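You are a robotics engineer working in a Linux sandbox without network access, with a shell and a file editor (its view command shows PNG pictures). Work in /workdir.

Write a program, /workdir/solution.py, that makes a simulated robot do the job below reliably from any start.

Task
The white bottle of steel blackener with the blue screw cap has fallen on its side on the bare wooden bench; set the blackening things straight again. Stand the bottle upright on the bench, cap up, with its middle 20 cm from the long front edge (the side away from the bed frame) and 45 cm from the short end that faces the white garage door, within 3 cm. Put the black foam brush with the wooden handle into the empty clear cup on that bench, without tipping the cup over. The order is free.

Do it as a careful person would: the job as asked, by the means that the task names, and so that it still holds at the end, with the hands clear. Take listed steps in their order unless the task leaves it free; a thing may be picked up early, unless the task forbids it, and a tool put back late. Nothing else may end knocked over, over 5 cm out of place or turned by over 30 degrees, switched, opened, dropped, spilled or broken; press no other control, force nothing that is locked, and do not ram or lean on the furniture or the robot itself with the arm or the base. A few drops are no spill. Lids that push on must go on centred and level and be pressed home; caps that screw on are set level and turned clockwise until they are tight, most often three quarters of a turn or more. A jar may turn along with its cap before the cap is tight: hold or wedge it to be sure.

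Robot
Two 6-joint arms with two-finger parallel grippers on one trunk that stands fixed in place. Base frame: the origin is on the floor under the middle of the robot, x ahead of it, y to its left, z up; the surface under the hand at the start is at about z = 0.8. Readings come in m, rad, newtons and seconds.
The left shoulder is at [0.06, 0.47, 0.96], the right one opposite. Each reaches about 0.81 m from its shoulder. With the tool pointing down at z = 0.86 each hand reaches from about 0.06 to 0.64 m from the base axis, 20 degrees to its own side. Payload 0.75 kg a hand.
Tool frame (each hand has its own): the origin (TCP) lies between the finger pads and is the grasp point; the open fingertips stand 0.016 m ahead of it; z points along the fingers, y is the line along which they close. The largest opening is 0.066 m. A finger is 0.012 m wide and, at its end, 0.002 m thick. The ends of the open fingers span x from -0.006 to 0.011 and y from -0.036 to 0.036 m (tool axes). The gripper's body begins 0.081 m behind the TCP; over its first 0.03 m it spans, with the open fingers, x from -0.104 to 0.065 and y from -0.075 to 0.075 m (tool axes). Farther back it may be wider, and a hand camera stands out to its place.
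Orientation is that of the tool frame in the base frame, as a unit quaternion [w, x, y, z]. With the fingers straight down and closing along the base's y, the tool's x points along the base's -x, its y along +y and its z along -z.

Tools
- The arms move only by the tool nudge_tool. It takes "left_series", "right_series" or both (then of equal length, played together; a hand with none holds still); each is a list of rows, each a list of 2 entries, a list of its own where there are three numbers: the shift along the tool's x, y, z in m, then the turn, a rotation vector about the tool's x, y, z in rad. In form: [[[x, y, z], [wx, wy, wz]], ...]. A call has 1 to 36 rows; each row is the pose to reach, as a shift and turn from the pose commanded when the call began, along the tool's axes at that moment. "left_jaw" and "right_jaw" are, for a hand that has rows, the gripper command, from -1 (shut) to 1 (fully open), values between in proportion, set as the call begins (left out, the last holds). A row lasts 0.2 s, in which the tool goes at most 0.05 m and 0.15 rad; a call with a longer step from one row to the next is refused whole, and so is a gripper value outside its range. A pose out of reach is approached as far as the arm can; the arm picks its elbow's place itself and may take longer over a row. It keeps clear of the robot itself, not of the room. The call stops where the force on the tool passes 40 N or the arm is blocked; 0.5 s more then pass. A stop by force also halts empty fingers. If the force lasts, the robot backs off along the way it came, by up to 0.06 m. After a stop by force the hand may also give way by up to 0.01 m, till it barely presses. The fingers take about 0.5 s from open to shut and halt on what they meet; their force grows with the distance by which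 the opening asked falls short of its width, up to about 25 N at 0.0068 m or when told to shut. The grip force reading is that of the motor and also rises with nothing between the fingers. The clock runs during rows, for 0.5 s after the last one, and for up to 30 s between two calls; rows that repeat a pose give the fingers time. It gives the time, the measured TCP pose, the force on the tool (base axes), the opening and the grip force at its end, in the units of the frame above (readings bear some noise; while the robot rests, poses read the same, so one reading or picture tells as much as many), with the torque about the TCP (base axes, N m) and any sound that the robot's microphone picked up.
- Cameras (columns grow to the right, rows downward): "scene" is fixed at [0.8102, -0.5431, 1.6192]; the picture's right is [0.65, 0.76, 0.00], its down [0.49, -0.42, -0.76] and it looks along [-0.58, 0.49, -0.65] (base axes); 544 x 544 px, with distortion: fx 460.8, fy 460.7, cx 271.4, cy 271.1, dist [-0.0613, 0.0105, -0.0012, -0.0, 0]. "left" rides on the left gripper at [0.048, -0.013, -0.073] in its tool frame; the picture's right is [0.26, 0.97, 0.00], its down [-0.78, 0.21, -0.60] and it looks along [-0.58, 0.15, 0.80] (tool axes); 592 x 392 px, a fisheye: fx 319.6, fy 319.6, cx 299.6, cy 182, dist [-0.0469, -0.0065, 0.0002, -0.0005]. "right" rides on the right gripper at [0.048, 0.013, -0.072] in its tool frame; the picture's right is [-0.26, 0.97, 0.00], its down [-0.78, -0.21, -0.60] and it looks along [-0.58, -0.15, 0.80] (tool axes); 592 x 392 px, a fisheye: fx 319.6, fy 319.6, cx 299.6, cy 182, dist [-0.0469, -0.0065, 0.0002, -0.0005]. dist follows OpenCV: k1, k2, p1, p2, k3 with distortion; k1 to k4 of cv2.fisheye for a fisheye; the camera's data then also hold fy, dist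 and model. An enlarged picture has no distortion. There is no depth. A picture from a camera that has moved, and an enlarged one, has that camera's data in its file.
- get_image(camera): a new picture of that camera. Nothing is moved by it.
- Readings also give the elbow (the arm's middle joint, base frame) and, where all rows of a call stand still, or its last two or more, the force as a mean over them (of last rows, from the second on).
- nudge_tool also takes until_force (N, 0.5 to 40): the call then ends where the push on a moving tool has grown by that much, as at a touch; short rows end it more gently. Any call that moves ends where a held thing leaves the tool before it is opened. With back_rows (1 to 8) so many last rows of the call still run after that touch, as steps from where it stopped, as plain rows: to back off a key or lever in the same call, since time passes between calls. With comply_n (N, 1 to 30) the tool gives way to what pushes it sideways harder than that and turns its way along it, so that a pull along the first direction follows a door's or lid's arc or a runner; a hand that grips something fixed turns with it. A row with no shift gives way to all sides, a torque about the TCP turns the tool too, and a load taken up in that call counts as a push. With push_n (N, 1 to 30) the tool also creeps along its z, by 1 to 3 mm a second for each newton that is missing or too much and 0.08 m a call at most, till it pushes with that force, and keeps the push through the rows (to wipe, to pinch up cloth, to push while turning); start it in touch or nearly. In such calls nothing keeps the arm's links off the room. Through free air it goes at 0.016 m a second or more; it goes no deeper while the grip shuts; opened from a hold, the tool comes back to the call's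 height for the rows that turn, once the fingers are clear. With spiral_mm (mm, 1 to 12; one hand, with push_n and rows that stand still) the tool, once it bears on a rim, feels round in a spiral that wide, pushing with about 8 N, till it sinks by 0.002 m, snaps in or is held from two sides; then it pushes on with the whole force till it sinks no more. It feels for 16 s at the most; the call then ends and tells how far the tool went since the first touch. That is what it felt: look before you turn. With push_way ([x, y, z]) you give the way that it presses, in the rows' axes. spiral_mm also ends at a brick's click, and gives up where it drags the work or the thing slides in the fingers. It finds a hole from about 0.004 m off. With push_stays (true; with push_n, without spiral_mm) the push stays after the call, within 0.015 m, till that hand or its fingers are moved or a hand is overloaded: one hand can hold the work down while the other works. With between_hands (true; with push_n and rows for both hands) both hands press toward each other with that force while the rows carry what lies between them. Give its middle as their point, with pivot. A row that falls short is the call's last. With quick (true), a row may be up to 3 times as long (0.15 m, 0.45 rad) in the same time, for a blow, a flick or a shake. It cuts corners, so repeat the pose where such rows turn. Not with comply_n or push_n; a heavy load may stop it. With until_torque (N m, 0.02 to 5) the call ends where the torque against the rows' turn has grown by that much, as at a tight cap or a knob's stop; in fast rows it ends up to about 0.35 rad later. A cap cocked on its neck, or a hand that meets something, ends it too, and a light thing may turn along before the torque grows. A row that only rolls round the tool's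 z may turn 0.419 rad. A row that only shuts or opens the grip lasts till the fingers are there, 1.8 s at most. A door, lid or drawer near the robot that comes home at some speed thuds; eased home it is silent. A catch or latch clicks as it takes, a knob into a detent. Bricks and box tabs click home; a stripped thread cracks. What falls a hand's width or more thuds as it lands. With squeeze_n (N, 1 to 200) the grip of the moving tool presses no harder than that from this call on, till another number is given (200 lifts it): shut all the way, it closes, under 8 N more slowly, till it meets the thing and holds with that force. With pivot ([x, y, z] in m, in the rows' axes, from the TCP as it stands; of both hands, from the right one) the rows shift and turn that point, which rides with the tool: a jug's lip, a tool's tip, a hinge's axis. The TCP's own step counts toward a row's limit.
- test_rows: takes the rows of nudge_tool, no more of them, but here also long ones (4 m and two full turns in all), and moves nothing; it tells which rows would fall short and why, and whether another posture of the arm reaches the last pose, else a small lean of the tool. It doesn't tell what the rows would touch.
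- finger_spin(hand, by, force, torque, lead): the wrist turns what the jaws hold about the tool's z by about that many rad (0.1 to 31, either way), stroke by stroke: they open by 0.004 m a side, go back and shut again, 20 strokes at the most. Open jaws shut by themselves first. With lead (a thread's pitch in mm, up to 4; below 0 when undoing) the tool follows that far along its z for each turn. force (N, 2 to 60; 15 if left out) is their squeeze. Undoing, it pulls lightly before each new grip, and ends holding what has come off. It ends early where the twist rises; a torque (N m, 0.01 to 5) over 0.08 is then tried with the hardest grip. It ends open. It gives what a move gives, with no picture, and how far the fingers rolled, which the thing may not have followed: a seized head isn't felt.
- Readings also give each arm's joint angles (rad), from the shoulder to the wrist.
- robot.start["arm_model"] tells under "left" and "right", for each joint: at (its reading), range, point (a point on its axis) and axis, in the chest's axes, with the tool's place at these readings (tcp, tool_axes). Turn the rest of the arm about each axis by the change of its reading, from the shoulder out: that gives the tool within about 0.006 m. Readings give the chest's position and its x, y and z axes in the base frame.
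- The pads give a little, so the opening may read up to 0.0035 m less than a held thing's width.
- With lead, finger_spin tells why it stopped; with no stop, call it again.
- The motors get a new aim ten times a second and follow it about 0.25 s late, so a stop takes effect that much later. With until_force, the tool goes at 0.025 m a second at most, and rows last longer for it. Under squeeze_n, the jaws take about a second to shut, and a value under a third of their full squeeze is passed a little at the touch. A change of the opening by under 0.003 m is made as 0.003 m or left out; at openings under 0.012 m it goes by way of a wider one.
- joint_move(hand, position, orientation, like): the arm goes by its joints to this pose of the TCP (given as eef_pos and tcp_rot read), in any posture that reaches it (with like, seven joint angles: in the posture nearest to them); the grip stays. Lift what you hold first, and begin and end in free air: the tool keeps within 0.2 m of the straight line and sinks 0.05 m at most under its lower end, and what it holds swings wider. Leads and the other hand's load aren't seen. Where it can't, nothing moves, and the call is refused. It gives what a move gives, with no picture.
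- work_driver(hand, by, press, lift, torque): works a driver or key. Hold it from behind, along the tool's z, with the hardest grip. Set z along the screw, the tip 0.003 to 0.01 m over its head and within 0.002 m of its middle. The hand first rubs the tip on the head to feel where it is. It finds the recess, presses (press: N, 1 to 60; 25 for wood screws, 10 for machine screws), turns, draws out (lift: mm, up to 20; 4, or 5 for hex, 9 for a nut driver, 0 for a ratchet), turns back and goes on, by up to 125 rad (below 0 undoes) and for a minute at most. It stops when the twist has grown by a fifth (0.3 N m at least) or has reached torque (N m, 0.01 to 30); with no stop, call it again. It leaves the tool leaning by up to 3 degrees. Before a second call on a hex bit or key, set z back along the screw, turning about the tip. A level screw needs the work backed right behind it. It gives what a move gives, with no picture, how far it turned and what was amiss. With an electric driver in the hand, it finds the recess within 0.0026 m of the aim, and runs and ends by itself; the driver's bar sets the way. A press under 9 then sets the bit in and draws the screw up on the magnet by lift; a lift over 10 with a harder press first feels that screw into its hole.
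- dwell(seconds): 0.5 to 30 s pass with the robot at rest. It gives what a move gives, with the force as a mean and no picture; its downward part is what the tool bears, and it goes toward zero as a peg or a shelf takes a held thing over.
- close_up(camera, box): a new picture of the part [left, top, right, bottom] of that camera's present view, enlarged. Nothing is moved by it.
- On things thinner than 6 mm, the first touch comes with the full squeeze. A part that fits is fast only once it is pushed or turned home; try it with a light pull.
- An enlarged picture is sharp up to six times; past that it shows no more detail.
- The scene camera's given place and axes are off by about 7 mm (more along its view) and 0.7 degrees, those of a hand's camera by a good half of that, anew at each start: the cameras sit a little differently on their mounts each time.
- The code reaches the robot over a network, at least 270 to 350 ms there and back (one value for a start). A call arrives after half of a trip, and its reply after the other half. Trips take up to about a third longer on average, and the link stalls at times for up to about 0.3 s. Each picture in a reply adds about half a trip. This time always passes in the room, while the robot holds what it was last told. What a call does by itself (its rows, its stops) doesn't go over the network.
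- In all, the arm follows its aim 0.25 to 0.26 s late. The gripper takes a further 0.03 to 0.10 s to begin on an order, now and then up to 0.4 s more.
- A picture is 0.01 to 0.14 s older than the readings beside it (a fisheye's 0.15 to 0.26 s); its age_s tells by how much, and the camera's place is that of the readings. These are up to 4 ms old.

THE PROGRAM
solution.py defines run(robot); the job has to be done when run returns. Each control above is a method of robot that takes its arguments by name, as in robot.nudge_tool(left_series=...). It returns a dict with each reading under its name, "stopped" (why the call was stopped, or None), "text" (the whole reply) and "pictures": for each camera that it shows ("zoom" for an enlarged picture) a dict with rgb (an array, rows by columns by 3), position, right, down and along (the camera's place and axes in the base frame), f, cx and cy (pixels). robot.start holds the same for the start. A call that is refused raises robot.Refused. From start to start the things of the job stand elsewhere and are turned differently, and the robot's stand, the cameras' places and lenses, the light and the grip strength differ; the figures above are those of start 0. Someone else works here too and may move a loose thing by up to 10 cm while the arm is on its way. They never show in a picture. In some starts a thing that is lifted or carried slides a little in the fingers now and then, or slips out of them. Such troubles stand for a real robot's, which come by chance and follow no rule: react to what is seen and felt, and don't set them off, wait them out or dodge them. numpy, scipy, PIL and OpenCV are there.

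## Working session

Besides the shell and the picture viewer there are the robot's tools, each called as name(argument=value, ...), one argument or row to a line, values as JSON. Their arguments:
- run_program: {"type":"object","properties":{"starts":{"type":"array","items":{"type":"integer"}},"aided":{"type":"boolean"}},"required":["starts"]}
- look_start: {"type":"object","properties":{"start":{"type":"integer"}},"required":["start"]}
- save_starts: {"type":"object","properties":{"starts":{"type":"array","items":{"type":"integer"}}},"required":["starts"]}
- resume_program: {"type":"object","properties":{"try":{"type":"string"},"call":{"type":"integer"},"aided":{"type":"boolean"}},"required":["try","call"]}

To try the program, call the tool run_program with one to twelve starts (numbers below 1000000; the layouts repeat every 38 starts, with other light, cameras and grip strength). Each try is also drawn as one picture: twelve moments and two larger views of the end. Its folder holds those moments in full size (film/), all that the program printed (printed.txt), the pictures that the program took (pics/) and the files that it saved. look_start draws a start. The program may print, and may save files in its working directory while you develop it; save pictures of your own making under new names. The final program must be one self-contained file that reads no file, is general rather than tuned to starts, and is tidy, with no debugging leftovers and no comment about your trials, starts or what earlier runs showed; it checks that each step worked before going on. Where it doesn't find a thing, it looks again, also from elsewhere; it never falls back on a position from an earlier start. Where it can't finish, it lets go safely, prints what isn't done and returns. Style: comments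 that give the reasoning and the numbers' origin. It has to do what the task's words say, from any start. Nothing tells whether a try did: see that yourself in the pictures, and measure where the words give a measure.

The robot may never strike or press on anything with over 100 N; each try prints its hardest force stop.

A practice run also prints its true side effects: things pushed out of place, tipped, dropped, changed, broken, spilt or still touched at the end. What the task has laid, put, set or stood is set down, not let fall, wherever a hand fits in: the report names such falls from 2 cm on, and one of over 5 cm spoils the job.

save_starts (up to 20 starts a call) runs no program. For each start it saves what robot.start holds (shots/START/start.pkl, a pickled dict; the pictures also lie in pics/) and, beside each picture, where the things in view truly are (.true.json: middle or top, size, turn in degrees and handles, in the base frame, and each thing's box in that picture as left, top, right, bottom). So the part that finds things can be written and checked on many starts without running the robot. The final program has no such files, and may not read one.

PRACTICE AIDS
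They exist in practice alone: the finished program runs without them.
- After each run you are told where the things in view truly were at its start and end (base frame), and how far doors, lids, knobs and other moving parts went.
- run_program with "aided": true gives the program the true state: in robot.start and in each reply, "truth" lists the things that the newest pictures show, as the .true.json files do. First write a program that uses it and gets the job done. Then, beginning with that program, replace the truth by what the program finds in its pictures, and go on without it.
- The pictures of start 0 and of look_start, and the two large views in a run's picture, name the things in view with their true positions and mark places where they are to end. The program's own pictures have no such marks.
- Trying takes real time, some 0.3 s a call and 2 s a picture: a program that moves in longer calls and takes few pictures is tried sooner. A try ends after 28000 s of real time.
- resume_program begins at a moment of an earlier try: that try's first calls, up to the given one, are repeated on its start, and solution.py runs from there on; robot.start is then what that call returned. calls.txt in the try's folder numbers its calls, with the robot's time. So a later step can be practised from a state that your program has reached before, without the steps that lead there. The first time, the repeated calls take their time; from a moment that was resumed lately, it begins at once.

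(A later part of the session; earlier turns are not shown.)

```bash
cd /workdir && cp dev/final_v2.py solution.py; ls -d runs/029* runs/030*
```

```text
runs/029_start7001
runs/030_start7001
```

save_starts(
  starts=[7001],
)

```text
shots/7001: start.pkl, pics/000_scene.true.json, pics/000_right.true.json, pics/000_left.true.json
```

```bash
cd /workdir && md5sum solution.py dev/final_v2.py; ls runs/027_start7001/pics/*.png | xargs -n1 basename | head -70 | tr '\n' ' '; cat runs/027_start7001/pics/153_left.json; echo; cat runs/027_start7001/pics/152_zoom.json; echo; ls runs/029_start7001 runs/029_start7001/pics
```

```text
1bf228b27c629187cf3b888e57b9e021  solution.py
1bf228b27c629187cf3b888e57b9e021  dev/final_v2.py
000_left.png 000_right.png 000_scene.png 002_zoom.png 003_zoom.png 004_zoom.png 005_left.png 006_right.png 009_left.png 010_right.png 013_left.png 014_right.png 016_left.png 017_right.png 020_left.png 021_right.png 025_zoom.png 026_left.png 027_right.png 029_zoom.png 033_zoom.png 034_left.png 037_zoom.png 038_left.png 042_zoom.png 043_left.png 045_zoom.png 046_left.png 049_zoom.png 050_left.png 052_zoom.png 053_left.png 064_zoom.png 065_left.png 066_right.png 073_zoom.png 074_left.png 077_zoom.png 078_left.png 081_zoom.png 082_left.png 085_zoom.png 086_left.png 088_zoom.png 089_left.png 091_zoom.png 092_left.png 097_zoom.png 098_right.png 099_zoom.png 103_zoom.png 104_right.png 105_zoom.png 114_zoom.png 115_left.png 116_right.png 117_zoom.png 122_zoom.png 123_left.png 124_right.png 128_zoom.png 129_right.png 131_zoom.png 132_right.png 136_zoom.png 137_right.png 139_zoom.png 140_right.png 142_zoom.png 143_right.png {"position": [0.2896, -0.0138, 1.2533], "right": [-0.8733, -0.1815, -0.4523], "down": [-0.0778, 0.9681, -0.2383], "along": [0.481, -0.1729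, -0.8595], "f": 319.6, "cx": 299.6, "cy": 182.0, "fy": 319.6, "dist": [-0.0469, -0.0065, 0.0002, -0.0005], "model": "fisheye", "age_s": 0.21}
{"position": [0.0244, 0.5086, 1.8036], "right": [-0.7687, -0.6396, 0.0], "down": [-0.4999, 0.6008, -0.6238], "along": [0.399, -0.4795, -0.7816], "f": 1974.1, "cx": 119.2, "cy": 512.1, "age_s": 0.121}
runs/029_start7001:
calls.txt
film
film.png
pics
printed.txt
solution.py
state.pkl

runs/029_start7001/pics:
153_scene.json
153_scene.png
154_left.json
154_left.png
155_right.json
155_right.pngxargs: basename: terminated by signal 13
```

```bash
cd /workdir && md5sum solution.py dev/final_v2.py && wc -l src/*.py solution.py && cat src/f_job.py
```

```text
1bf228b27c629187cf3b888e57b9e021  solution.py
1bf228b27c629187cf3b888e57b9e021  dev/final_v2.py
   231 src/a_geom.py
   228 src/b_grain.py
   233 src/c_arm.py
   378 src/d_things.py
   314 src/e_place.py
   439 src/f_job.py
  1802 solution.py
  3625 total


# ------------------------------------------------------------------ the job
#
# Both things lie flat and have to end upright. Each is taken by its upper end with the fingers
# leaning toward the other end, so that a quarter turn leaves the hand leaning the other way.

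# `grip` is the tool's pose in the thing's frame, `gap` the fingers' opening before the grasp and
# `width` that in it. `inward` are the angles from before the grasp to it, `outward` those from the
# grasp on, and `onward` those at the thing's new place. `target` is the point to watch there, and
# `final` tells whether the thing is to stay there.
# Plans are ranked by cost: a clear, short way costs about 0.3, and one that nearly touches 3.
Plan = namedtuple("Plan", "arm grip gap width inward outward onward target final")
STANDOFF = 0.07                    # m before a grasp and after letting go; the fingers are clear by then
HOVER = 0.016                      # m under the carried bottle; its weight bends the arm by about 6 mm of that
BRUSH_HOLD = 0.03                  # m from the handle's end: room to slide, yet the fingers stay over the rim
BRUSH_DEPTH = 0.009                # m from the TCP to the handle's axis, with which the fingertips just touch the bench
BRUSH_LEAN = 0.21                  # rad; at 0.34 the handle would touch the rim
MOST_TRIES = 12                    # for each thing; a move, a slip or laying the brush elsewhere takes one each
BRUSH_GAP = 0.04                   # fingers this far apart pass the handle with 15 mm to each side


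def grips(tilts, along, depth):
    """Tool poses in a thing's frame, with the hand's camera on either side, and the tilt of each.

    The fingers close across the axis, `along` it from the origin, with the axis `depth` ahead of the TCP.
    """
    tilt, flip, along = combinations(np.radians(tilts), (0, np.pi), along)
    pad = Pose((-0.003, 0, -depth))                   # the pads' middle is 3 mm off the TCP (task text)
    return Pose(along[:, None] * UP, about(1, tilt - np.pi / 2) @ about(2, flip)) @ pad, tilt


def backed(tools, n=5):
    """Ways that end at these tool poses and begin STANDOFF behind them."""
    return tools[..., None] @ Pose(-np.linspace(STANDOFF, 0, n)[:, None] * UP)


def straight(start, end, n=8):
    return start.nudged(np.linspace(0, 1, n)[:, None] * end.minus(start))


def bias(place, arm, q, last):
    """Extra cost of grasps at these angles.

    Those like the last plan's are favoured, so that near ties don't swap the hand about.
    Those that were carried out twice and yet are wanted again have something wrong with them.
    """
    def like(plan):
        return (plan.arm is arm) * ramp(np.abs(q - plan.inward[-1]).max(-1), 0.5, 0.1)

    return 0.8 * np.maximum(sum(map(like, place.tried)) - 1, 0) - (0.6 * like(last) if last else 0)


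def raising(bottle, goal, turns, late):
    """Ways of the bottle from where it is to upright over the goal, for each turn about the vertical.

    Held by its cap it is too heavy to keep level, so its heel slides on the bench at first.
    From 30 degrees on the heel is eased off, since a hand a little too low would then bend the grip.
    """
    share = np.linspace(0, 1, 24)
    ahead = bottle.R[:, 0] + bottle.R[:, 2]
    first = np.arcsin(np.clip(-bottle.R[2, 2], 0, 1))
    rise = first + (np.pi / 2 - first) * share
    place = bottle.p + (goal - bottle.p) * ramp(share, 0.08, 1)[:, None]
    place[:, 2] = (BENCH_Z + BOTTLE_RADIUS * np.cos(rise) + BOTTLE_LENGTH * np.sin(rise)
                   + HOVER * ramp(rise, 0.5, 1.45) * ramp(share, 0, 0.08))
    return rod(place, np.arctan2(ahead[1], ahead[0]) + turns[:, None] * share ** late, rise)


def plan_bottle(place, last):
    bottle, best = place.things["bottle"], (np.inf, None)
    if is_upright(bottle):                            # any side will do, and no turn is needed
        starts, turns = [standing(bottle.p, a) for a in all_round(15)], np.zeros(1)
        options, tilt = grips([30, 45, 60, 75], -0.001, 0.001)
    else:
        starts, turns = [bottle], np.radians(np.arange(-180, 181, 15))
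        options, tilt = grips([15, 30, 45, 55], -0.001, 0.001)
    for start, late, arm in itertools.product(starts, (1, 2.5)[:len(turns)], place.arms):
        poses = raising(start, place.goal, turns, late)
        body = place.free_space(poses(np.outer((0.06, 0.10, 0.14), UP)), ["bottle"]).min((1, 2)) - BOTTLE_RADIUS
        inward = arm.angles(backed(start @ options))
        tools = poses @ options[:, None, None]
        outward, onward = arm.angles(tools), arm.angles(backed(tools[:, :, -1].shifted(-HOVER * UP)))
        cost = ((place.hazard(arm, inward, OPEN, ignore=["bottle"]) + bias(place, arm, inward[:, -1], last)
                 + 2 * (tilt - np.pi / 4) ** 2)[:, None]
                + place.hazard(arm, outward, CAP_WIDTH, ignore=["bottle"]) / 2
                + place.hazard(arm, onward, OPEN, ignore=["bottle"]) / 2
                + 0.3 * np.abs(turns) + 3 * ramp(body, 0.015, -0.015) ** 2)
        g, t = np.unravel_index(cost.argmin(), cost.shape)
        if cost[g, t] < best[0]:
            best = (cost[g, t], Plan(arm, options[g], OPEN, CAP_WIDTH, inward[g], outward[g, t], onward[g, t],
                                     place.goal + 0.08 * UP, True))
            dbg = (arm.side, np.degrees(tilt[g]).round(), g >= len(tilt) // 2, np.degrees(turns[t]).round(), late)  #DBG
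    if best[1] is None:
        raise Setback("no grasp of the bottle's cap is in reach")
    print("   plan bottle %.2f" % best[0], *dbg)  #DBG
    return best[1]


def insertions(place, arm, grip):
    """Ways that lower the gripped brush into the cup, from all sides and leaning both ways; and their costs."""
    direction, lean = combinations(all_round(10), (-BRUSH_LEAN, BRUSH_LEAN))
    # The foam's tip goes from well over the rim to 3 mm over the cup's floor, which is 3 mm thick.
    tips = place.things["cup"].p + np.r_[CUP_HEIGHT + ROOM, np.linspace(CUP_HEIGHT + 0.008, 0.006, 8)][:, None] * UP
    tools = rod(tips, direction[:, None], np.pi / 2 - lean[:, None]) @ Pose(-BRUSH_LENGTH * UP) @ grip
    ways = arm.angles(tools)
    both = np.concatenate([ways, arm.angles(backed(tools[:, -1]))[:, ::-1]], 1)
    return ways, place.hazard(arm, both, BRUSH_GAP, ignore=["brush"], hollow=True)


def brush_grasps(place, arm, tools, gap=BRUSH_GAP):
    """Ways in to the brush and up from it, for tool poses on it; and their costs."""
    inward = arm.angles(backed(tools))
    outward = arm.angles(tools[..., None].shifted(np.linspace(0, 0.06, 4)[:, None] * UP))
    cost = np.maximum(*(place.hazard(arm, way, gap, ignore=["brush"], low=True) for way in (inward, outward)))
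    return inward, outward, cost


def open_spots(place):
    """Poses in which the brush could lie well on the bench and clear of everything."""
    # The strip along the front edge, round the cup, is what the arms reach with the hand upright.
    x, y, direction = combinations(np.arange(0.07, 0.3, 0.045), np.arange(-1.2, -0.4, 0.045), all_round(30))
    poses = rod(place.edges(np.stack([x, y, 0 * x + 0.008], -1)), direction)
    line = poses(np.outer(np.linspace(0, BRUSH_LENGTH, 8), UP))
    to_things, to_edge = place.free_space(line, ["brush"]).min(1), place.edges.inverse()(line)[..., 0].min(1)
    return poses[(to_things > 0.045) & (to_edge > 0.05)]      # room for an open finger, and to roll a little


def spare_grips():
    """Sets of grips that will do for laying the brush elsewhere, with their extra costs, gap and width.

    Any part of it will do, and the hand may lean either way along it. Next to a tall thing the hand's
    body has no room over the handle; then it leans aside, or takes the foam.
    """
    on_handle, on_foam = (0.012, 0.03, 0.055, 0.075, 0.095), (0.125, 0.15)
    # Leaning aside lowers one fingertip. At 20 degrees and a narrow gap both still get 4 mm past the axis.
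    for along, aside, gap, width, extra in ((on_handle, 0, BRUSH_GAP, HANDLE_WIDTH, 0),
                                            (on_foam, 0, OPEN, FOAM_WIDTH, 0.3),
                                            (on_handle, -20, 0.028, HANDLE_WIDTH, 0.8),
                                            (on_handle, 20, 0.028, HANDLE_WIDTH, 0.8)):
        options, tilt = grips(np.arange(-45, 46, 15), along, BRUSH_DEPTH)
        options = Pose((0, 0, 0), about(2, np.radians(aside))) @ options
        tips = options([(x, side * (gap / 2 + 0.003), 0.016) for x in (-0.006, 0.011) for side in (-1, 1)])
        # The bench is 8 mm under the axis. Aiming deeper than 2 mm into it would press with over 5 N.
        sunk = (-0.010 - tips[..., 0].min(1)).clip(0)
        yield options.shifted(np.outer(sunk, (1, 0, 0))), extra + 0.3 * tilt ** 2, gap, width


def plan_brush(place, last):
    """A grasp that brings the brush into the cup, or else one that first lays it somewhere handier."""
    if not place.things["cup"]:
        place.seek("cup")
    brush, cup = place.things["brush"], place.things["cup"]
    options, tilt = grips([0, 15, 30, 45], BRUSH_HOLD, BRUSH_DEPTH)
    clearings, best = open_spots(place), (np.inf, None)
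    from_spot = np.full(len(clearings.p), np.inf)
    for arm in place.arms:
        inward, outward, taking = brush_grasps(place, arm, brush @ options)
        later = brush_grasps(place, arm, clearings[:, None] @ options)[2]
        for g in range(len(tilt)):
            ways, cost = insertions(place, arm, options[g])
            from_spot = np.minimum(from_spot, later[:, g] + cost.min())
            cost += taking[g] + bias(place, arm, inward[g, -1], last) + 0.3 * effort(ways[:, 0] - outward[g, -1])
            if cost.min() < best[0]:
                best = (cost.min(), Plan(arm, options[g], BRUSH_GAP, HANDLE_WIDTH, inward[g], outward[g],
                                         ways[cost.argmin()], cup.p + 0.14 * UP, True))
                dbg = (arm.side, np.degrees(tilt[g]).round(), g >= len(tilt) // 2, divmod(int(cost.argmin()), 36), taking[g].round(2))  #DBG
    handy = np.argsort(from_spot + 2 * np.linalg.norm(clearings.p - brush.p, axis=1))[:120]
    for arm, (options, extra, gap, width) in itertools.product(place.arms, spare_grips()):
        inward, outward, taking = brush_grasps(place, arm, brush @ options, gap)
        taking += extra + bias(place, arm, inward[:, -1], last) + 1.6      # the 1.6 is for handling it twice
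        for g in np.argsort(taking)[:min(12, np.sum(taking < best[0]))]:
            _, laying, cost = brush_grasps(place, arm, clearings[handy] @ options[g], gap)
            cost += taking[g] + from_spot[handy] + 0.4 * effort(laying[:, -1] - outward[g, -1])
            k = cost.argmin()
            if cost[k] < best[0]:
                best = (cost[k], Plan(arm, options[g], gap, width, inward[g], outward[g], laying[k, ::-1],
                                      clearings[handy[k]](0.085 * UP), False))
                dbg = ("SHIFT", arm.side, gap, options[g].R[:, 2].round(2), options[g].p[2].round(2), (taking[g] - 1.6).round(2), clearings[handy[k]].p[:2].round(2), clearings[handy[k]].R[:2, 2].round(1))  #DBG
    if best[1] is None:
        raise Setback("no grasp of the brush is in reach")
    print("   plan brush %.2f" % best[0], *dbg)  #DBG
    return best[1]


def still_seen(place, name, arm):
    """Look at a thing from the hand that is reaching for it, and update its pose; tells whether it is there."""
    views = place.look(place.middle(name), 0.15, [arm])
    if place.locate(name, views):
        return True
    # The hand may hide one part, or its shadow dull it, while the other still shows in its old place.
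    # Bare wood scores about 0.1 there. At the narrowest gap only a quarter of the foam's outline is in sight.
    enough = 0.22 if arm.gap > 0.035 else 0.14
    print("   old place", fit_shape(THINGS[name].shape, place.things[name], views, SLIDE / 4).marks.round(2).tolist())  #DBG
    return fit_shape(THINGS[name].shape, place.things[name], views, SLIDE / 4).marks.max() > enough


def approach(place, name, planner):
    """Bring a hand before the thing, planning anew after each look, since it may be moved meanwhile."""
    plan = posted = None
    for _ in range(8):
        plan = planner(place, plan)
        arm, other = plan.arm, place.other(plan.arm)
        way = np.vstack([plan.inward, plan.outward[::3], plan.onward[::-2]])
        miss = arm.tool.minus(arm.tool_at(plan.inward[0]))
        if posted is not other or place.apart(other, other.q, way) < ROOM:
            # The other hand is to watch the new place; this one first takes a close look from above.
            place.watch(other, plan.target, place.posture(other, SURVEY[1]), 0.33, way)
            place.watch(arm, place.middle(name), plan.inward[0], 0.22)
            posted = other
        elif np.linalg.norm(miss[:3]) < 0.015 and np.linalg.norm(miss[3:]) < 0.15:
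            return plan
        else:
            place.travel(arm, plan.inward[0])
        if not still_seen(place, name, arm):
            place.seek(name)
            posted = None
    raise Setback("the %s did not stay put" % name)


def holds(plan):
    """Whether the opening fits the gripped part; it may read 3.5 mm less (task text)."""
    return plan.width - 0.005 < plan.arm.gap < plan.width + 0.004


def take(place, name, plan):
    """Reach in by short steps with a look after each, so as not to run into a thing that was moved; then grip."""
    arm, planned = plan.arm, place.things[name]
    arm.follow(plan.inward[:1], SLOW, **arm.jaw(plan.gap))
    for q in plan.inward[1:]:
        arm.follow([q], SLOW)
        # From so near, the estimate alone may wander by 7 mm.
        if not still_seen(place, name, arm) or np.linalg.norm(place.things[name].p - planned.p) > 0.012:
            raise Setback("the %s has been moved" % name)
    print("   before settling", name, (arm.tool.minus(arm.tool_at(plan.inward[-1])) * 1e3).round(1), arm.force)  #DBG
    if arm.force[2] < 14:                             # more than friction: the fingertips are on the bench
        arm.settle(plan.inward[-1], 0.003, 1)
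    print("   at grasp", (arm.tool.minus(arm.tool_at(plan.inward[-1])) * 1e3).round(1))  #DBG
    arm.grip(0)
    print("   gap", arm.gap)  #DBG
    if not holds(plan):
        raise Setback("the fingers missed the %s" % name)
    arm.hold, place.things[name] = plan.grip, None


def check_grip(place, name, plan, target, radius):
    """Measure the grip anew with the other cameras, since a thing may turn or slide in it; gives their pictures."""
    arm = plan.arm
    part, pivot = (BOTTLE[1], 0.0) if name == "bottle" else (BRUSH[0], BRUSH_HOLD)
    views = place.look(target, radius, [place.other(arm)])
    at = arm.load @ Pose(pivot * UP)
    guesses = [at.nudged(np.r_[0, 0, 0, a * arm.tool.R[:, 1]]) @ Pose((slid - pivot) * UP)
               for a in np.arange(-0.6, 0.61, 0.06) for slid in (-0.012, 0, 0.012, 0.024)]
    guesses.sort(key=lambda guess: -marks([part], guess[None], views, 0.008).sum())
    doubt = np.r_[[0.004] * 3, [0.05] * 3]
    fit = Fit.best(fit_shape([part], guess, views, doubt, pivot) for guess in guesses[:2] + [arm.load])
    print("   in hand sure %.2f" % fit.sure, (fit.pose.minus(arm.load) * 1e3).round(0), fit.pose(THINGS[name].middle * UP).round(4), fit.pose.R[:, 2].round(3))  #DBG
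    if fit.sure > 0.3:
        arm.hold = fit.pose.inverse() @ arm.tool
    if not holds(plan):
        raise Setback("the %s slipped out" % name)
    return views


def let_go(place, name, plan):
    """Open and draw back along the fingers; a thing that was held is taken to rest right below."""
    arm = plan.arm
    if arm.hold:
        lowest = arm.load(np.vstack(THINGS[name].bodies))[:, 2].min()
        place.things[name], arm.hold = arm.load.shifted((BENCH_Z - lowest) * UP), None
    arm.grip(plan.gap)
    way = arm.angles(backed(arm.tool)[::-1])
    if joint_room(way).min() < -0.2:                  # no room behind, so straight up
        way = arm.angles(straight(arm.tool, arm.tool.shifted(STANDOFF * UP)))
    arm.follow(way, STEADY)
    if plan.gap < OPEN:
        arm.grip(OPEN)


def carry_bottle(place, plan):
    """Raise the bottle over the goal, true it up by sight, and set it down."""
    arm = plan.arm
    arm.follow(plan.outward, SLOW * 1.2)
    for _ in range(4):
        check_grip(place, "bottle", plan, plan.target, 0.14)
        now = arm.load
        lean = angle_between(now.R[:, 2], -UP)
        upright = Pose(standing(place.goal).p + HOVER * UP, turn(lean * unit(np.cross(now.R[:, 2], -UP))) @ now.R)
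        if lean < 0.04 and np.linalg.norm(now.p - upright.p) < 0.008:
            break
        # Any turn about the vertical will do, so take the one that suits the arm.
        spins = np.radians(np.arange(-40, 41, 10))
        ends = [upright.nudged(np.r_[0, 0, 0, spin * UP]) for spin in spins]
        ways = np.array([arm.angles(straight(now, end) @ arm.hold) for end in ends])
        cost = place.hazard(arm, ways, CAP_WIDTH) + np.abs(spins)
        if not np.isfinite(cost.min()):
            break
        arm.follow(ways[cost.argmin()], SLOW)
        arm.settle(ways[cost.argmin(), -1], 0.003)
    if not is_upright(arm.load, 0.25):                # it would topple from about 0.42 rad
        raise Setback("the bottle could not be brought upright")
    # Aiming 1 mm too low leaves it standing for sure, pressed by a few newtons.
    down = arm.tool.shifted((BENCH_Z + BOTTLE_LENGTH - 0.001 - arm.load.p[2]) * UP)
    arm.follow(arm.angles(straight(arm.tool, down)), SLOW / 2, touching=True)
    print("   down", (arm.tool.minus(down) * 1e3).round(1))  #DBG


def return_bottle(place, plan):
    """Lay the bottle back the way it came."""
    arm = plan.arm
    arm.follow(plan.outward[effort(plan.outward - arm.q).argmin()::-1], SLOW, touching=True)


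def brush_load(arm):
    """Balls that cover the gripped brush, in the tool's frame."""
    balls = np.array([(0, 0, z, 0.007) for z in (0.005, 0.04, 0.07, 0.10)]
                     + [(0, y, z, 0.014) for y in (-0.014, 0.014) for z in (0.125, 0.162)])
    return np.c_[arm.hold.inverse()(balls[:, :3]), balls[:, 3]]


def lay_brush(place, arm, way):
    """Carry the brush to the head of a way down to the bench, and lay it there."""
    place.travel(arm, way[0], brush_load(arm), STEADY)
    arm.follow(way[:-1], STEADY)
    arm.settle(way[-2], 0.003)
    arm.follow(way[-1:], SLOW, touching=True)


def carry_brush(place, plan):
    """Bring the brush over the cup, find both anew by sight, and lower it to the cup's floor."""
    arm, way = plan.arm, plan.onward
    arm.follow(plan.outward, STEADY)
    if not plan.final:
        return lay_brush(place, arm, way)
    for _ in range(6):
        if effort(way[0] - arm.q) > 0.1:
            place.travel(arm, way[0], brush_load(arm), STEADY * 1.5)
        arm.settle(way[0], 0.003)
        if not place.locate("cup", check_grip(place, "brush", plan, place.things["cup"].p + 0.15 * UP, 0.17)):
            place.seek("cup")
        ways, cost = insertions(place, arm, arm.hold)
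        cost += 2 * effort(ways[:, 0] - arm.q)
        if not np.isfinite(cost.min()):
            raise Setback("the cup is out of reach with this grip")
        way = ways[cost.argmin()]
        miss = arm.tool.minus(arm.tool_at(way[0]))
        print("   over cup", (miss * 1e3).round(1))  #DBG
        if np.linalg.norm(miss[:3]) < 0.012 and np.linalg.norm(miss[3:]) < 0.1:
            break
    else:
        raise Setback("the brush did not come over the cup")
    arm.follow(way[:2], SLOW)
    arm.settle(way[1], 0.003)
    arm.follow(way[2:], SLOW * 1.5)
    print("   in cup", (arm.tool.minus(arm.tool_at(way[-1])) * 1e3).round(1))  #DBG


def return_brush(place, plan):
    """Lift the brush above the cup's height and lay it on a free spot."""
    arm = plan.arm
    rise = BENCH_Z + CUP_HEIGHT + ROOM - arm.load(BRUSH_LENGTH * UP)[2]
    if rise > 0 and is_upright(arm.load, 0.6):
        arm.follow(arm.angles(straight(arm.tool, arm.tool.shifted(rise * UP))), STEADY)
    _, ways, cost = brush_grasps(place, arm, open_spots(place) @ plan.grip, plan.gap)
    cost += 0.4 * effort(ways[:, -1] - arm.q)
    if not np.isfinite(cost).any():
        raise Setback("no free spot for the brush is in reach")
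    lay_brush(place, arm, ways[cost.argmin(), ::-1])


def sink(place, name, arm):
    """Lower a held thing straight down till it rests on something."""
    lowest = arm.load(np.vstack(THINGS[name].bodies))[:, 2].min()
    down = arm.tool.shifted((BENCH_Z - lowest) * UP)
    arm.follow(arm.angles(straight(arm.tool, down)), SLOW / 2, touching=True, until_force=20)


def bottle_done(place):
    """Upright, and within half of the task's 3 cm; the rest is for the error of measuring."""
    bottle = place.things["bottle"]
    print("   bottle off", bottle.p - place.goal)  #DBG
    return is_upright(bottle) and np.linalg.norm((bottle.p - place.goal)[:2]) < 0.015


def brush_done(place):
    """The brush is seen on end nowhere but in the cup, and the cup is found only while it stands."""
    return is_upright(place.things["brush"], 0.8)


Job = namedtuple("Job", "aim done plan carry put_back")
JOBS = {"bottle": Job("stand the bottle on its place", bottle_done, plan_bottle, carry_bottle, return_bottle),
        "brush": Job("put the brush into the cup", brush_done, plan_brush, carry_brush, return_brush)}


def handle(place, name):
    """One try at a thing; however it goes, the hand ends open and drawn back."""
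    job = JOBS[name]
    plan = approach(place, name, job.plan)
    place.tried.append(plan)
    if attempt(place, take, name, plan) and not attempt(place, job.carry, plan):
        plan.arm.grip(0)                              # a slip shows once the fingers have shut
        if holds(plan) and not attempt(place, job.put_back, plan) and holds(plan):
            attempt(place, sink, name, plan.arm)
    let_go(place, name, plan)


def work(place, undone):
    """Look at each thing and handle it till it is seen done, noting in `undone` what is left.

    Handling one thing may upset the other, so the rounds go on till one of them finds nothing to do.
    """
    tries = dict.fromkeys(JOBS, 0)
    for _ in range(4):
        before = dict(tries)
        for name, job in JOBS.items():
            for last in (False, False, False, False, True):
                seen = attempt(place, Workplace.seek, name)
                undone[name] = not (seen and job.done(place))
                if last or not seen or not undone[name] or tries[name] == MOST_TRIES:
                    break
                tries[name] += 1
                attempt(place, handle, name)
        if tries == before:                           # nothing was touched since these looks
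            break


def run(robot):
    undone = dict.fromkeys(JOBS, True)
    place = Workplace(robot)
    if any(attempt(place, Workplace.survey, lift) for lift in (0.0, -0.025, 0.02)):
        print("goal", place.goal)  #DBG
        work(place, undone)
        for arm in place.arms:
            attempt(place, Workplace.park, arm)
    left = [JOBS[name].aim for name in JOBS if undone[name]]
    if left:
        print("Not done: %s." % "; ".join(left))
    else:
        print("Done: the bottle stands on its place and the brush is in the cup.")
```

```bash
cd /workdir && cat src/d_things.py
```

```text
# ------------------------------------------------------- finding the things

def colours(view):
    """Maps of what each pixel looks like, judged against the wood in the same picture.

    That cancels exposure and colour cast. In log(blue / red) wood is 0, things without a
    colour lie near 0.27 and the bottle's cap above 0.6.
    """
    if view.maps:
        return view.maps
    rgb = blur(view.rgb.astype(np.float32), 0.6) + 4
    pixels = view.project(cell_to_point(np.stack(np.mgrid[30:500:4, 100:1030:4], -1)))
    top = sample(rgb, pixels[view.contains(pixels, 2)]) if view.contains(pixels, 2).any() else rgb.reshape(-1, 3)
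    top = top[top.sum(1) >= 0.7 * np.percentile(top.sum(1), 90)]
    top = top[top[:, 2] / top[:, 0] <= np.percentile(top[:, 2] / top[:, 0], 60)]      # leaves the bottle out
    top = np.median(top, axis=0)
    rgb /= top
    light, tint = rgb.mean(2), np.log(rgb[..., 2] / rgb[..., 0])
    # Where the wood is overexposed its colour is lost, and only brightness tells it from steel.
    shade = 0.5 + 0.3 * ramp(top[1], 235, 255)
    wood = (ramp(np.abs(tint + 0.02), 0.17, 0.11) * ramp(light, shade, shade + 0.12)).astype(np.float32)
    dark, blue = ramp(light, 0.72, 0.5) * ramp(tint, 0.02, 0.14), ramp(tint, 0.38, 0.56)
    view.maps.update(
        wood=wood,
        white=ramp(tint, 0.04, 0.15) * ramp(light, 0.45, 0.95) * ramp(tint, 0.6, 0.45),
        blue=blue,
        cap=0.65 * dark + 0.35 * cv2.dilate(blue, disc(2)) * dark,       # in shade its blue turns grey
        black=dark * ramp(tint, 0.65, 0.5),
        pitch=ramp(light, 0.48, 0.32),                                   # darker than the cup's wall
        rim=np.log(np.maximum(rgb[..., 2], 0.6)) / 0.2,
        dowel=np.where(wood > 0.1, (np.log(light) - 0.5 * tint) / 0.12, np.nan).astype(np.float32))
    return view.maps


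def revolved(profile, n=24):
    """Corners of a round body about z, from (z, radius) pairs."""
    return np.array([r * heading(a) + z * UP for z, r in profile for a in np.arange(n) * 2 * np.pi / n])


def edge_probes(corners, eye, reach):
    """Pairs of points just inside and outside a convex body's outline as seen from `eye`."""
    middle = corners.mean(0)
    seen = (corners - eye) @ frame(middle - eye, (0.6, 0.8, 0.1))
    loop = corners[cv2.convexHull((100 * seen[:, :2] / seen[:, 2:]).astype(np.float32), returnPoints=False)[:, 0]]
    loop = np.vstack([loop, loop[:1]])
    along = np.r_[0, np.cumsum(np.linalg.norm(np.cross(np.diff(loop, axis=0), unit(middle - eye)), axis=1))]
    marks = (np.arange(36) + 0.5) / 36 * along[-1]
    points = np.stack([np.interp(marks, along, c) for c in loop.T], -1)
    k = np.searchsorted(along, marks)
    out = unit(np.cross(loop[k] - loop[k - 1], points - eye))
    out *= np.sign(((points - middle) * out).sum(1))[:, None]
    return np.array([points - reach * out, points + reach * out])


def ridge_probes(line, eye, reach):
    """Triples of points on and to both sides of a thin line as seen from `eye`."""
    side = unit(np.cross(np.gradient(line, axis=0), line - eye))
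    return np.array([line, line - reach * side, line + reach * side])


def contrast(view, colour, points):
    """How well probes (..., 2 or 3, n, 3) in the base frame fit a picture, from -1 to 1 each; 0 if unseen."""
    pixels = view.project(points)
    values = np.moveaxis(sample(colours(view)[colour], pixels), -2, 0)
    if len(values) == 2:
        fit = values[0] - values[1]
    elif colour != "dowel":
        fit = np.clip(values[0] - np.maximum(values[1], values[2]), -0.3, 1)
    else:                          # the light shades one side of the handle more than the other
        fit = np.clip(np.nan_to_num(values[0] - 0.7 * np.maximum(values[1], values[2])
                                    - 0.3 * np.minimum(values[1], values[2])), -0.3, 1)
    return fit * view.shows(pixels).all(-2)


# The shapes are measured in calibrated close-ups. The bottle's and the brush's frames have their
# origin in the end that is gripped, z toward the other end, and x up when they lie on the bench.
BOTTLE_RADIUS, BOTTLE_LENGTH = 0.035, 0.163                  # length from the cap's middle to the heel
BOTTLE_PROFILE = [(0.014, 0.016), (0.026, 0.029), (0.044, 0.0357), (BOTTLE_LENGTH, 0.0357)]
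CAP_WIDTH = 0.033
HANDLE_LENGTH, HANDLE_WIDTH, BRUSH_LENGTH, FOAM_WIDTH = 0.110, 0.010, 0.175, 0.050
FOAM = np.array([(x * t, y, z) for z, t in ((HANDLE_LENGTH, 0.008), (0.160, 0.008), (BRUSH_LENGTH, 0.002))
                 for x in (-1, 1) for y in (-FOAM_WIDTH / 2, FOAM_WIDTH / 2)])
CUP_HEIGHT, CUP_RIM, CUP_FOOT = 0.124, 0.052, 0.036          # height and the two radii

# Each part: its colour map, its corners or centre line, and for lines the width that is probed.
BOTTLE = [("cap", revolved([(-0.0055, CAP_WIDTH / 2), (0.007, CAP_WIDTH / 2)]), None),
          ("white", revolved(BOTTLE_PROFILE), None)]
BRUSH = [("black", FOAM, None),
         ("dowel", np.outer(np.linspace(0.002, HANDLE_LENGTH - 0.004, 24), UP), HANDLE_WIDTH / 2 + 0.001)]
# Through the cup's mouth the foam and the lower half of the handle show against its grey wall.
BRUSH_IN_CUP = [("pitch", FOAM, None), ("wood", np.outer(np.linspace(0.055, 0.10, 16), UP), HANDLE_WIDTH / 2 + 0.003)]
CUP = [("rim", revolved([(CUP_HEIGHT, CUP_RIM)], 48), 0.004)]

SLIDE = np.array([0.012, 0.012, 0, 0, 0, 0])                 # ways a thing may differ from a guess
SLIDE_AND_TURN = np.array([0.010, 0.010, 0, 0, 0, 0.08])


def marks(shape, poses, views, reach):
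    """Mean contrast [part, view, pose] of a shape at a stack of poses, with the outlines of the first."""
    out = np.zeros((len(shape), len(views), len(poses.p)))
    for j, view in enumerate(views):
        eye = poses[0].inverse()(view.pose.p)
        least = 1.2 * np.linalg.norm(eye) / view.f[0]         # probes closer than a pixel see only blur
        for i, (colour, body, width) in enumerate(shape):
            probes = (edge_probes(body, eye, max(reach, least)) if width is None
                      else ridge_probes(body, eye, max(width, 1.5 * least)))
            points = poses(probes.reshape(-1, 3)).reshape((-1,) + probes.shape)
            out[i, j] = contrast(view, colour, points).mean(-1)
    return out


class Fit:
    """A shape's pose with its marks [part, view]; `sure` is the weakest part's, in the pictures that show it best."""

    def __init__(self, pose, got):
        best = -np.sort(-got, axis=1)[:, :2]
        parts = (best @ (0.6, 0.4) if best.shape[1] == 2 else best.sum(1)).clip(0)
        self.pose, self.marks, self.sure, self.merit = pose, got, parts.min(), parts.prod()

    @classmethod
    def at(cls, shape, pose, views):
        return cls(pose, marks(shape, pose[None], views, 0.003)[..., 0])

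    @classmethod
    def best(cls, fits):
        return max(fits, key=lambda fit: fit.merit, default=cls(None, np.zeros((2, 1))))


def fit_shape(shape, pose, views, doubt, pivot=0.0):
    """The fit near a guess whose outlines best match the pictures.

    Samples are drawn ever closer round the best ones so far, which needs no clean outline.
    Turns go about the point `pivot` m along the shape's axis.
    """
    views = [v for v in views if v.shows(v.project(pose(np.vstack([body for _, body, _ in shape])))).any()]
    if not views:
        return Fit(pose, np.zeros((len(shape), 1)))
    rng = np.random.default_rng(0)
    back = Pose(-pivot * UP)
    centre, mean, root = pose @ back.inverse(), np.zeros(6), np.eye(6)
    for reach in (0.008, 0.008, 0.005, 0.005, 0.003, 0.003, 0.002, 0.0015, 0.0015, 0.0015):
        tries = np.vstack([mean, mean + rng.normal(size=(160, 6)) @ root.T]) * (doubt > 0)
        # Squares let the pictures with a free view count most; the guess only breaks ties.
        got = marks(shape, centre.nudged(tries * doubt) @ back, views, reach)
        score = (got * np.abs(got) + 0.3 * got).sum((0, 1)) - 0.004 * (tries ** 2).sum(1)
        best = tries[np.argsort(-score)[:16]]
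        mean = best.mean(0)
        root = np.linalg.cholesky(0.75 * np.cov(best.T) + 0.25 * root @ root.T + 1e-5 * np.eye(6))
    return Fit.at(shape, centre.nudged(mean * doubt) @ back, views)


def spots(views, colour, z, kernel, count):
    """Places at height z where the pictures, seen from above, best match a round pattern.

    `kernel` maps the distance from the middle to a weight.
    """
    radius = np.hypot(*np.mgrid[-44:45, -44:45]) * CELL
    weights = kernel(radius).astype(np.float32)
    total, seen = 0, 0.7
    for view in views:
        image = colours(view)[colour]
        shown = from_above(view, view.open_pixels().astype(np.float32), z)[0]
        top = from_above(view, image, z)[0]
        if colour == "rim":
            top = np.clip(cv2.morphologyEx(top, cv2.MORPH_TOPHAT, disc(3)), 0, 1)
        total, seen = total + top * shown, seen + shown
    match = cv2.filter2D(total / seen, -1, weights / weights[weights > 0].sum())
    peaks = np.argwhere((match == cv2.dilate(match, disc(12))) & (match > 0.05))
    places = cell_to_point(peaks[np.argsort(-match[tuple(peaks.T)])], z)
    return places[places[:, 0] < 0.85][:count]               # farther things are beyond the arms


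def rod(place, direction, rise=0.0):
    """Pose of the bottle or brush whose far end lies toward `direction` and `rise` rad below the near end."""
    return Pose(place, about(2, direction) @ about(1, np.pi / 2 + rise) @ about(2, np.pi))


def standing(place, direction=0.0):
    """The bottle upright on the bench."""
    return rod((place[0], place[1], BENCH_Z + BOTTLE_LENGTH), direction, np.pi / 2)


def is_upright(pose, within=0.2):
    return angle_between(pose.R[:, 2], -UP) < within


def best_of(shape, groups, views, reach, count):
    """The best pose of each of the best groups; a group is a list of stacks of poses with like outlines."""
    found = []
    for group in groups:
        scores = [marks(shape, poses, views, reach).clip(0).sum(1).prod(0) for poses in group]
        k = np.argmax([score.max() for score in scores])
        found.append((scores[k].max(), group[k][scores[k].argmax()]))
    found.sort(key=lambda pair: -pair[0])
    return [pose for _, pose in found[:count]]


def guess_bottle(views):
    """The bottle lying or standing: a blue cap with the white body next to it or under it."""
    def cap(r):
        return (r < 0.012) - 0.1 * ((r > 0.024) & (r < 0.036))

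    # The cap's bluest spot may be its lit side, 15 mm off its middle; the label has blue on it too.
    aside = 0.01 * np.array(list(itertools.product((0, -1, 1), (0, -1, 1), (0,))))
    turns = np.radians((0, -8, 8))[:, None] + np.zeros(len(aside))
    groups = [[rod(place + np.tile(aside, (3, 1)), sector + turns.ravel()) for sector in all_round(24)]
              for place in spots(views, "blue", BENCH_Z + BOTTLE_RADIUS, cap, 6)]
    groups += [[standing(place).shifted(aside)] for place in spots(views, "blue", BENCH_Z + BOTTLE_LENGTH, cap, 4)]
    return best_of(BOTTLE, groups, views, 0.008, 4)


def guess_brush(views):
    """The brush lying flat: a black patch of the foam's size with a pale round handle on it."""
    def foam(r):
        return (r < 0.024) - 0.25 * ((r > 0.046) & (r < 0.06))

    # Steps of 2 degrees and 4 mm cannot miss a handle 10 mm wide.
    turns, aside = combinations(np.radians(np.roll(np.arange(0, 30, 2), 8)), np.arange(-2, 3) * 0.004)
    to_end = Pose(np.stack([0 * aside, aside, 0 * aside - FOAM[:, 2].mean()], -1))
    groups = [[rod(place, sector + turns) @ to_end] for place in spots(views, "black", BENCH_Z + 0.008, foam, 8)
              for sector in all_round(30)]
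    return best_of(BRUSH, groups, views, 0.008, 3)


def guess_brush_in(cup, views):
    """The brush with its foam on the cup's floor and its handle on the rim."""
    side, ahead, aside, roll = combinations(all_round(6), (0, -0.02, -0.01, 0.01), (0, -0.01, 0.01), (0, np.pi / 2))
    tips = cup.p + ahead[:, None] * heading(side) + aside[:, None] * heading(side + np.pi / 2) + 0.004 * UP
    down = unit(tips - cup.p - (CUP_RIM - 0.008) * heading(side) - CUP_HEIGHT * UP)
    poses = (rod(tips, np.arctan2(down[:, 1], down[:, 0]), np.arcsin(-down[:, 2]))
             @ Pose(-BRUSH_LENGTH * UP, about(2, roll)))
    sectors = np.degrees(side).round() // 30
    return best_of(BRUSH_IN_CUP, [[poses[sectors == k]] for k in range(12)], views, 0.005, 2)


def guess_cup(views):
    """The cup standing: its rolled rim is a thin bright ring at one height in every picture."""
    def ring(r):
        return np.exp(-((r - CUP_RIM) / 0.002) ** 2)

    return [Pose(place - CUP_HEIGHT * UP) for place in spots(views, "rim", BENCH_Z + CUP_HEIGHT, ring, 3)]


CLEARLY = 0.5                      # a free view of a thing scores 0.55 or more, a chance likeness 0.4 at most
# For each thing: its shape, first guesses and their doubt, the sureness that counts as seen, how far
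# along its z its middle is, and the convex bodies that it fills.
Kind = namedtuple("Kind", "shape guesses doubt enough middle bodies")
THINGS = {
    "bottle": Kind(BOTTLE, guess_bottle, lambda pose: SLIDE if is_upright(pose) else SLIDE_AND_TURN, 0.42, 0.05,
                   [body for _, body, _ in BOTTLE]),
    "brush": Kind(BRUSH, guess_brush, lambda pose: 0.6 * SLIDE_AND_TURN, 0.25, 0.085,
                  [FOAM, revolved([(0, HANDLE_WIDTH / 2), (HANDLE_LENGTH, HANDLE_WIDTH / 2)], 8)]),
    "cup": Kind(CUP, guess_cup, lambda pose: 0.4 * SLIDE, 0.3, 0.10,
                [revolved([(0, CUP_FOOT + 0.002), (CUP_HEIGHT + 0.002, CUP_RIM + 0.002)])])}


# ------------------------------------------------ the bench and what is in the way

def find_goal(views):
    """Where the bottle is to stand, and a test for being over the bench; None if an edge isn't seen.

    The robot stands at the long front edge, with the garage door to its left.
    """
    wood = seen = 0
    for view in views:
        shown, footprint = from_above(view, view.open_pixels().astype(np.float32))
        weight = shown * (footprint < 0.008) * (CELL / np.maximum(footprint, CELL))
        wood, seen = wood + weight * from_above(view, colours(view)["wood"])[0], seen + weight
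    lead = ((2 * wood - seen) / (seen + 0.05)).astype(np.float32)      # +1 wood, -1 none, 0 unseen

    def rise(profile):
        """Cell and height of the step up that best parts no wood from wood."""
        rough = int(np.argmin(np.cumsum(profile)))
        step = np.convolve(profile, np.r_[np.ones(4), 0, -np.ones(4)] / 8, "same")
        near = np.clip(np.arange(rough - 10, rough + 11), 0, len(step) - 1)
        return near[np.argmax(step[near])], step[near].max()

    def turned(yaw):
        to_map = cv2.getRotationMatrix2D((CELLS[1] / 2, 100), yaw, 1)
        return cv2.warpAffine(lead, to_map, CELLS[::-1], flags=cv2.INTER_LINEAR | cv2.WARP_INVERSE_MAP), to_map

    yaw = max(np.arange(-10, 10.1, 0.25), key=lambda a: rise(turned(a)[0][:300, 300:900].mean(1))[1])
    top, to_map = turned(yaw)
    front, front_step = rise(top[:300, 300:900].mean(1))
    end, end_step = rise(top[front + 15:front + 150, :600:-1].mean(0))
    if min(front_step, end_step) < 0.3:
        return None
    corner, inward = (cell_to_point((to_map @ (CELLS[1] - 1 - end, front + k, 1))[::-1]) for k in (0, 100))
    edges = Pose(corner, frame(UP, inward - corner))          # x into the bench, y toward the door
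    return edges((0.20, -0.45, 0)), edges                     # the task's two measures


VOXEL = 0.01
GRID_ORIGIN, GRID = np.array([-0.1, -0.85, BENCH_Z + 0.01]), (110, 175, 45)
STAND_FRONT, STAND_TOP = 0.19, 0.84                           # the robot's own platform


def voxel_points():
    return GRID_ORIGIN + np.stack(np.mgrid[:GRID[0], :GRID[1], :GRID[2]], -1) * VOXEL


def silhouette(view, bodies):
    """Pixels covered by convex bodies, each given by its corners."""
    mask = np.zeros(view.rgb.shape[:2], np.uint8)
    for corners in bodies:
        pixels = view.project(corners)
        if np.abs(pixels).max() < 3000:
            cv2.fillConvexPoly(mask, cv2.convexHull(np.round(pixels).astype(np.int32)), 1)
    return mask > 0


def carve(views, edges, known):
    """Heights of what stands on the bench, apart from the `known` bodies.

    Space is free where the pictures show bare wood through it. Pixels beside the bench or on a
    known body say nothing, and what is taken has to stand on something.
    """
    def on_bench(places, margin, depth):
        x, y, _ = np.moveaxis(edges.inverse()(places), -1, 0)
        return (x > margin) & (x < depth) & (y < -margin) & (y > 0.02 - BENCH_LENGTH)

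    points = voxel_points()
    cells = on_bench(points[..., 0, :], 0.01, 0.62)           # as far in as the arms reach
    points = points[cells][:, :32]                            # as high as the looks from above can tell
    free, taken, covered = 0, 0, []
    for view in views:
        pixels = view.project(points)
        ray = points - view.pose.p
        behind = view.pose.p + ray * ((BENCH_Z - view.pose.p[2]) / np.minimum(ray[..., 2:], -1e-3))
        says = (view.shows(pixels) & on_bench(behind, 0.005, BENCH_DEPTH - 0.02)
                & (sample(grow(silhouette(view, known), 3).astype(np.float32), pixels) < 0.5))
        wood = sample(cv2.erode(colours(view)["wood"], disc(1)), pixels)
        free, taken = free + says * wood, taken + says * (1 - wood)
        covered.append(says & (sample(cv2.dilate(colours(view)["wood"], disc(1)), pixels) < 0.3))
    solid = (taken > 0.5) & (free < 0.25 * taken)
    heights = np.zeros(GRID[:2], int)
    heights[cells] = np.cumprod(solid, axis=1).sum(1)
    # Low specks are knots. Low rims and any specks round the known bodies are their shadows.
    near = np.zeros(GRID[:2], np.uint8)
    for corners in known:
        outline = np.round((corners - GRID_ORIGIN)[:, 1::-1] / VOXEL).astype(np.int32)
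        cv2.fillConvexPoly(near, cv2.convexHull(outline), 1)
    heights[(heights <= 2) & grow(near, 2)] = 0
    parts = ndimage.label(heights > 0, np.ones((3, 3)))[0]
    heights[(np.bincount(parts.ravel())[parts] < 8) & ((heights <= 2) | grow(near, 4))] = 0
    # Carving leaves a roof of unseen air over a flat plate. Height is proven only by a covered
    # pixel whose ray meets nothing else, so keep a third more than is proven within 4 cm.
    solid, proofs = np.arange(points.shape[1]) < heights[cells][:, None], np.zeros(GRID)
    voxels = np.round((points[solid] - GRID_ORIGIN) / VOXEL).astype(int)
    widened = ndimage.maximum_filter(heights, 5)              # shiny things are carved too thin
    for view, cover in zip(views, covered):
        ray = unit(points[solid] - view.pose.p)
        steps = np.minimum(np.r_[-40:-10, 3:45], voxels[:, 2:] / -ray[:, 2:])      # skips the body's own thickness
        passed = np.round(voxels[:, None] + ray[:, None] * steps[..., None]).astype(int)
        i, j, k = np.moveaxis(np.clip(passed, 0, np.array(GRID) - 1), -1, 0)
        alone = (k >= np.where(steps < 0, widened[i, j], heights[i, j])).all(1)
        proofs[tuple(voxels[cover[solid] & alone].T)] += 1
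    proven = (proofs > 0) & (ndimage.uniform_filter(proofs, 3) * 27 > 5.5)         # fewer are knots
    tops = (proven * np.arange(1, GRID[2] + 1)).max(2).astype(np.uint8)
    return np.minimum(heights, np.maximum(cv2.dilate(tops, disc(4)) * 4 // 3, 1))


def distance_field(heights):
    """Distance from each voxel to what stands on the bench and to the robot's platform."""
    points = voxel_points()
    solid = (np.arange(GRID[2]) < heights[..., None]) | ((points[..., 0] < STAND_FRONT) & (points[..., 2] < STAND_TOP))
    return (ndimage.distance_transform_edt(~solid) - 0.5).astype(np.float32) * VOXEL


def to_cylinder(points, pose, low, high, radius, hollow=False):
    """Distance from points to a cylinder round a pose's z, or only to its wall."""
    x, y, z = np.moveaxis(pose.inverse()(points), -1, 0)
    across, along = np.hypot(x, y) - radius, np.maximum(low - z, z - high)
    if hollow:
        across = np.abs(across)
    return np.hypot(across.clip(0), along.clip(0)) + np.maximum(across, along).clip(None, 0)
```

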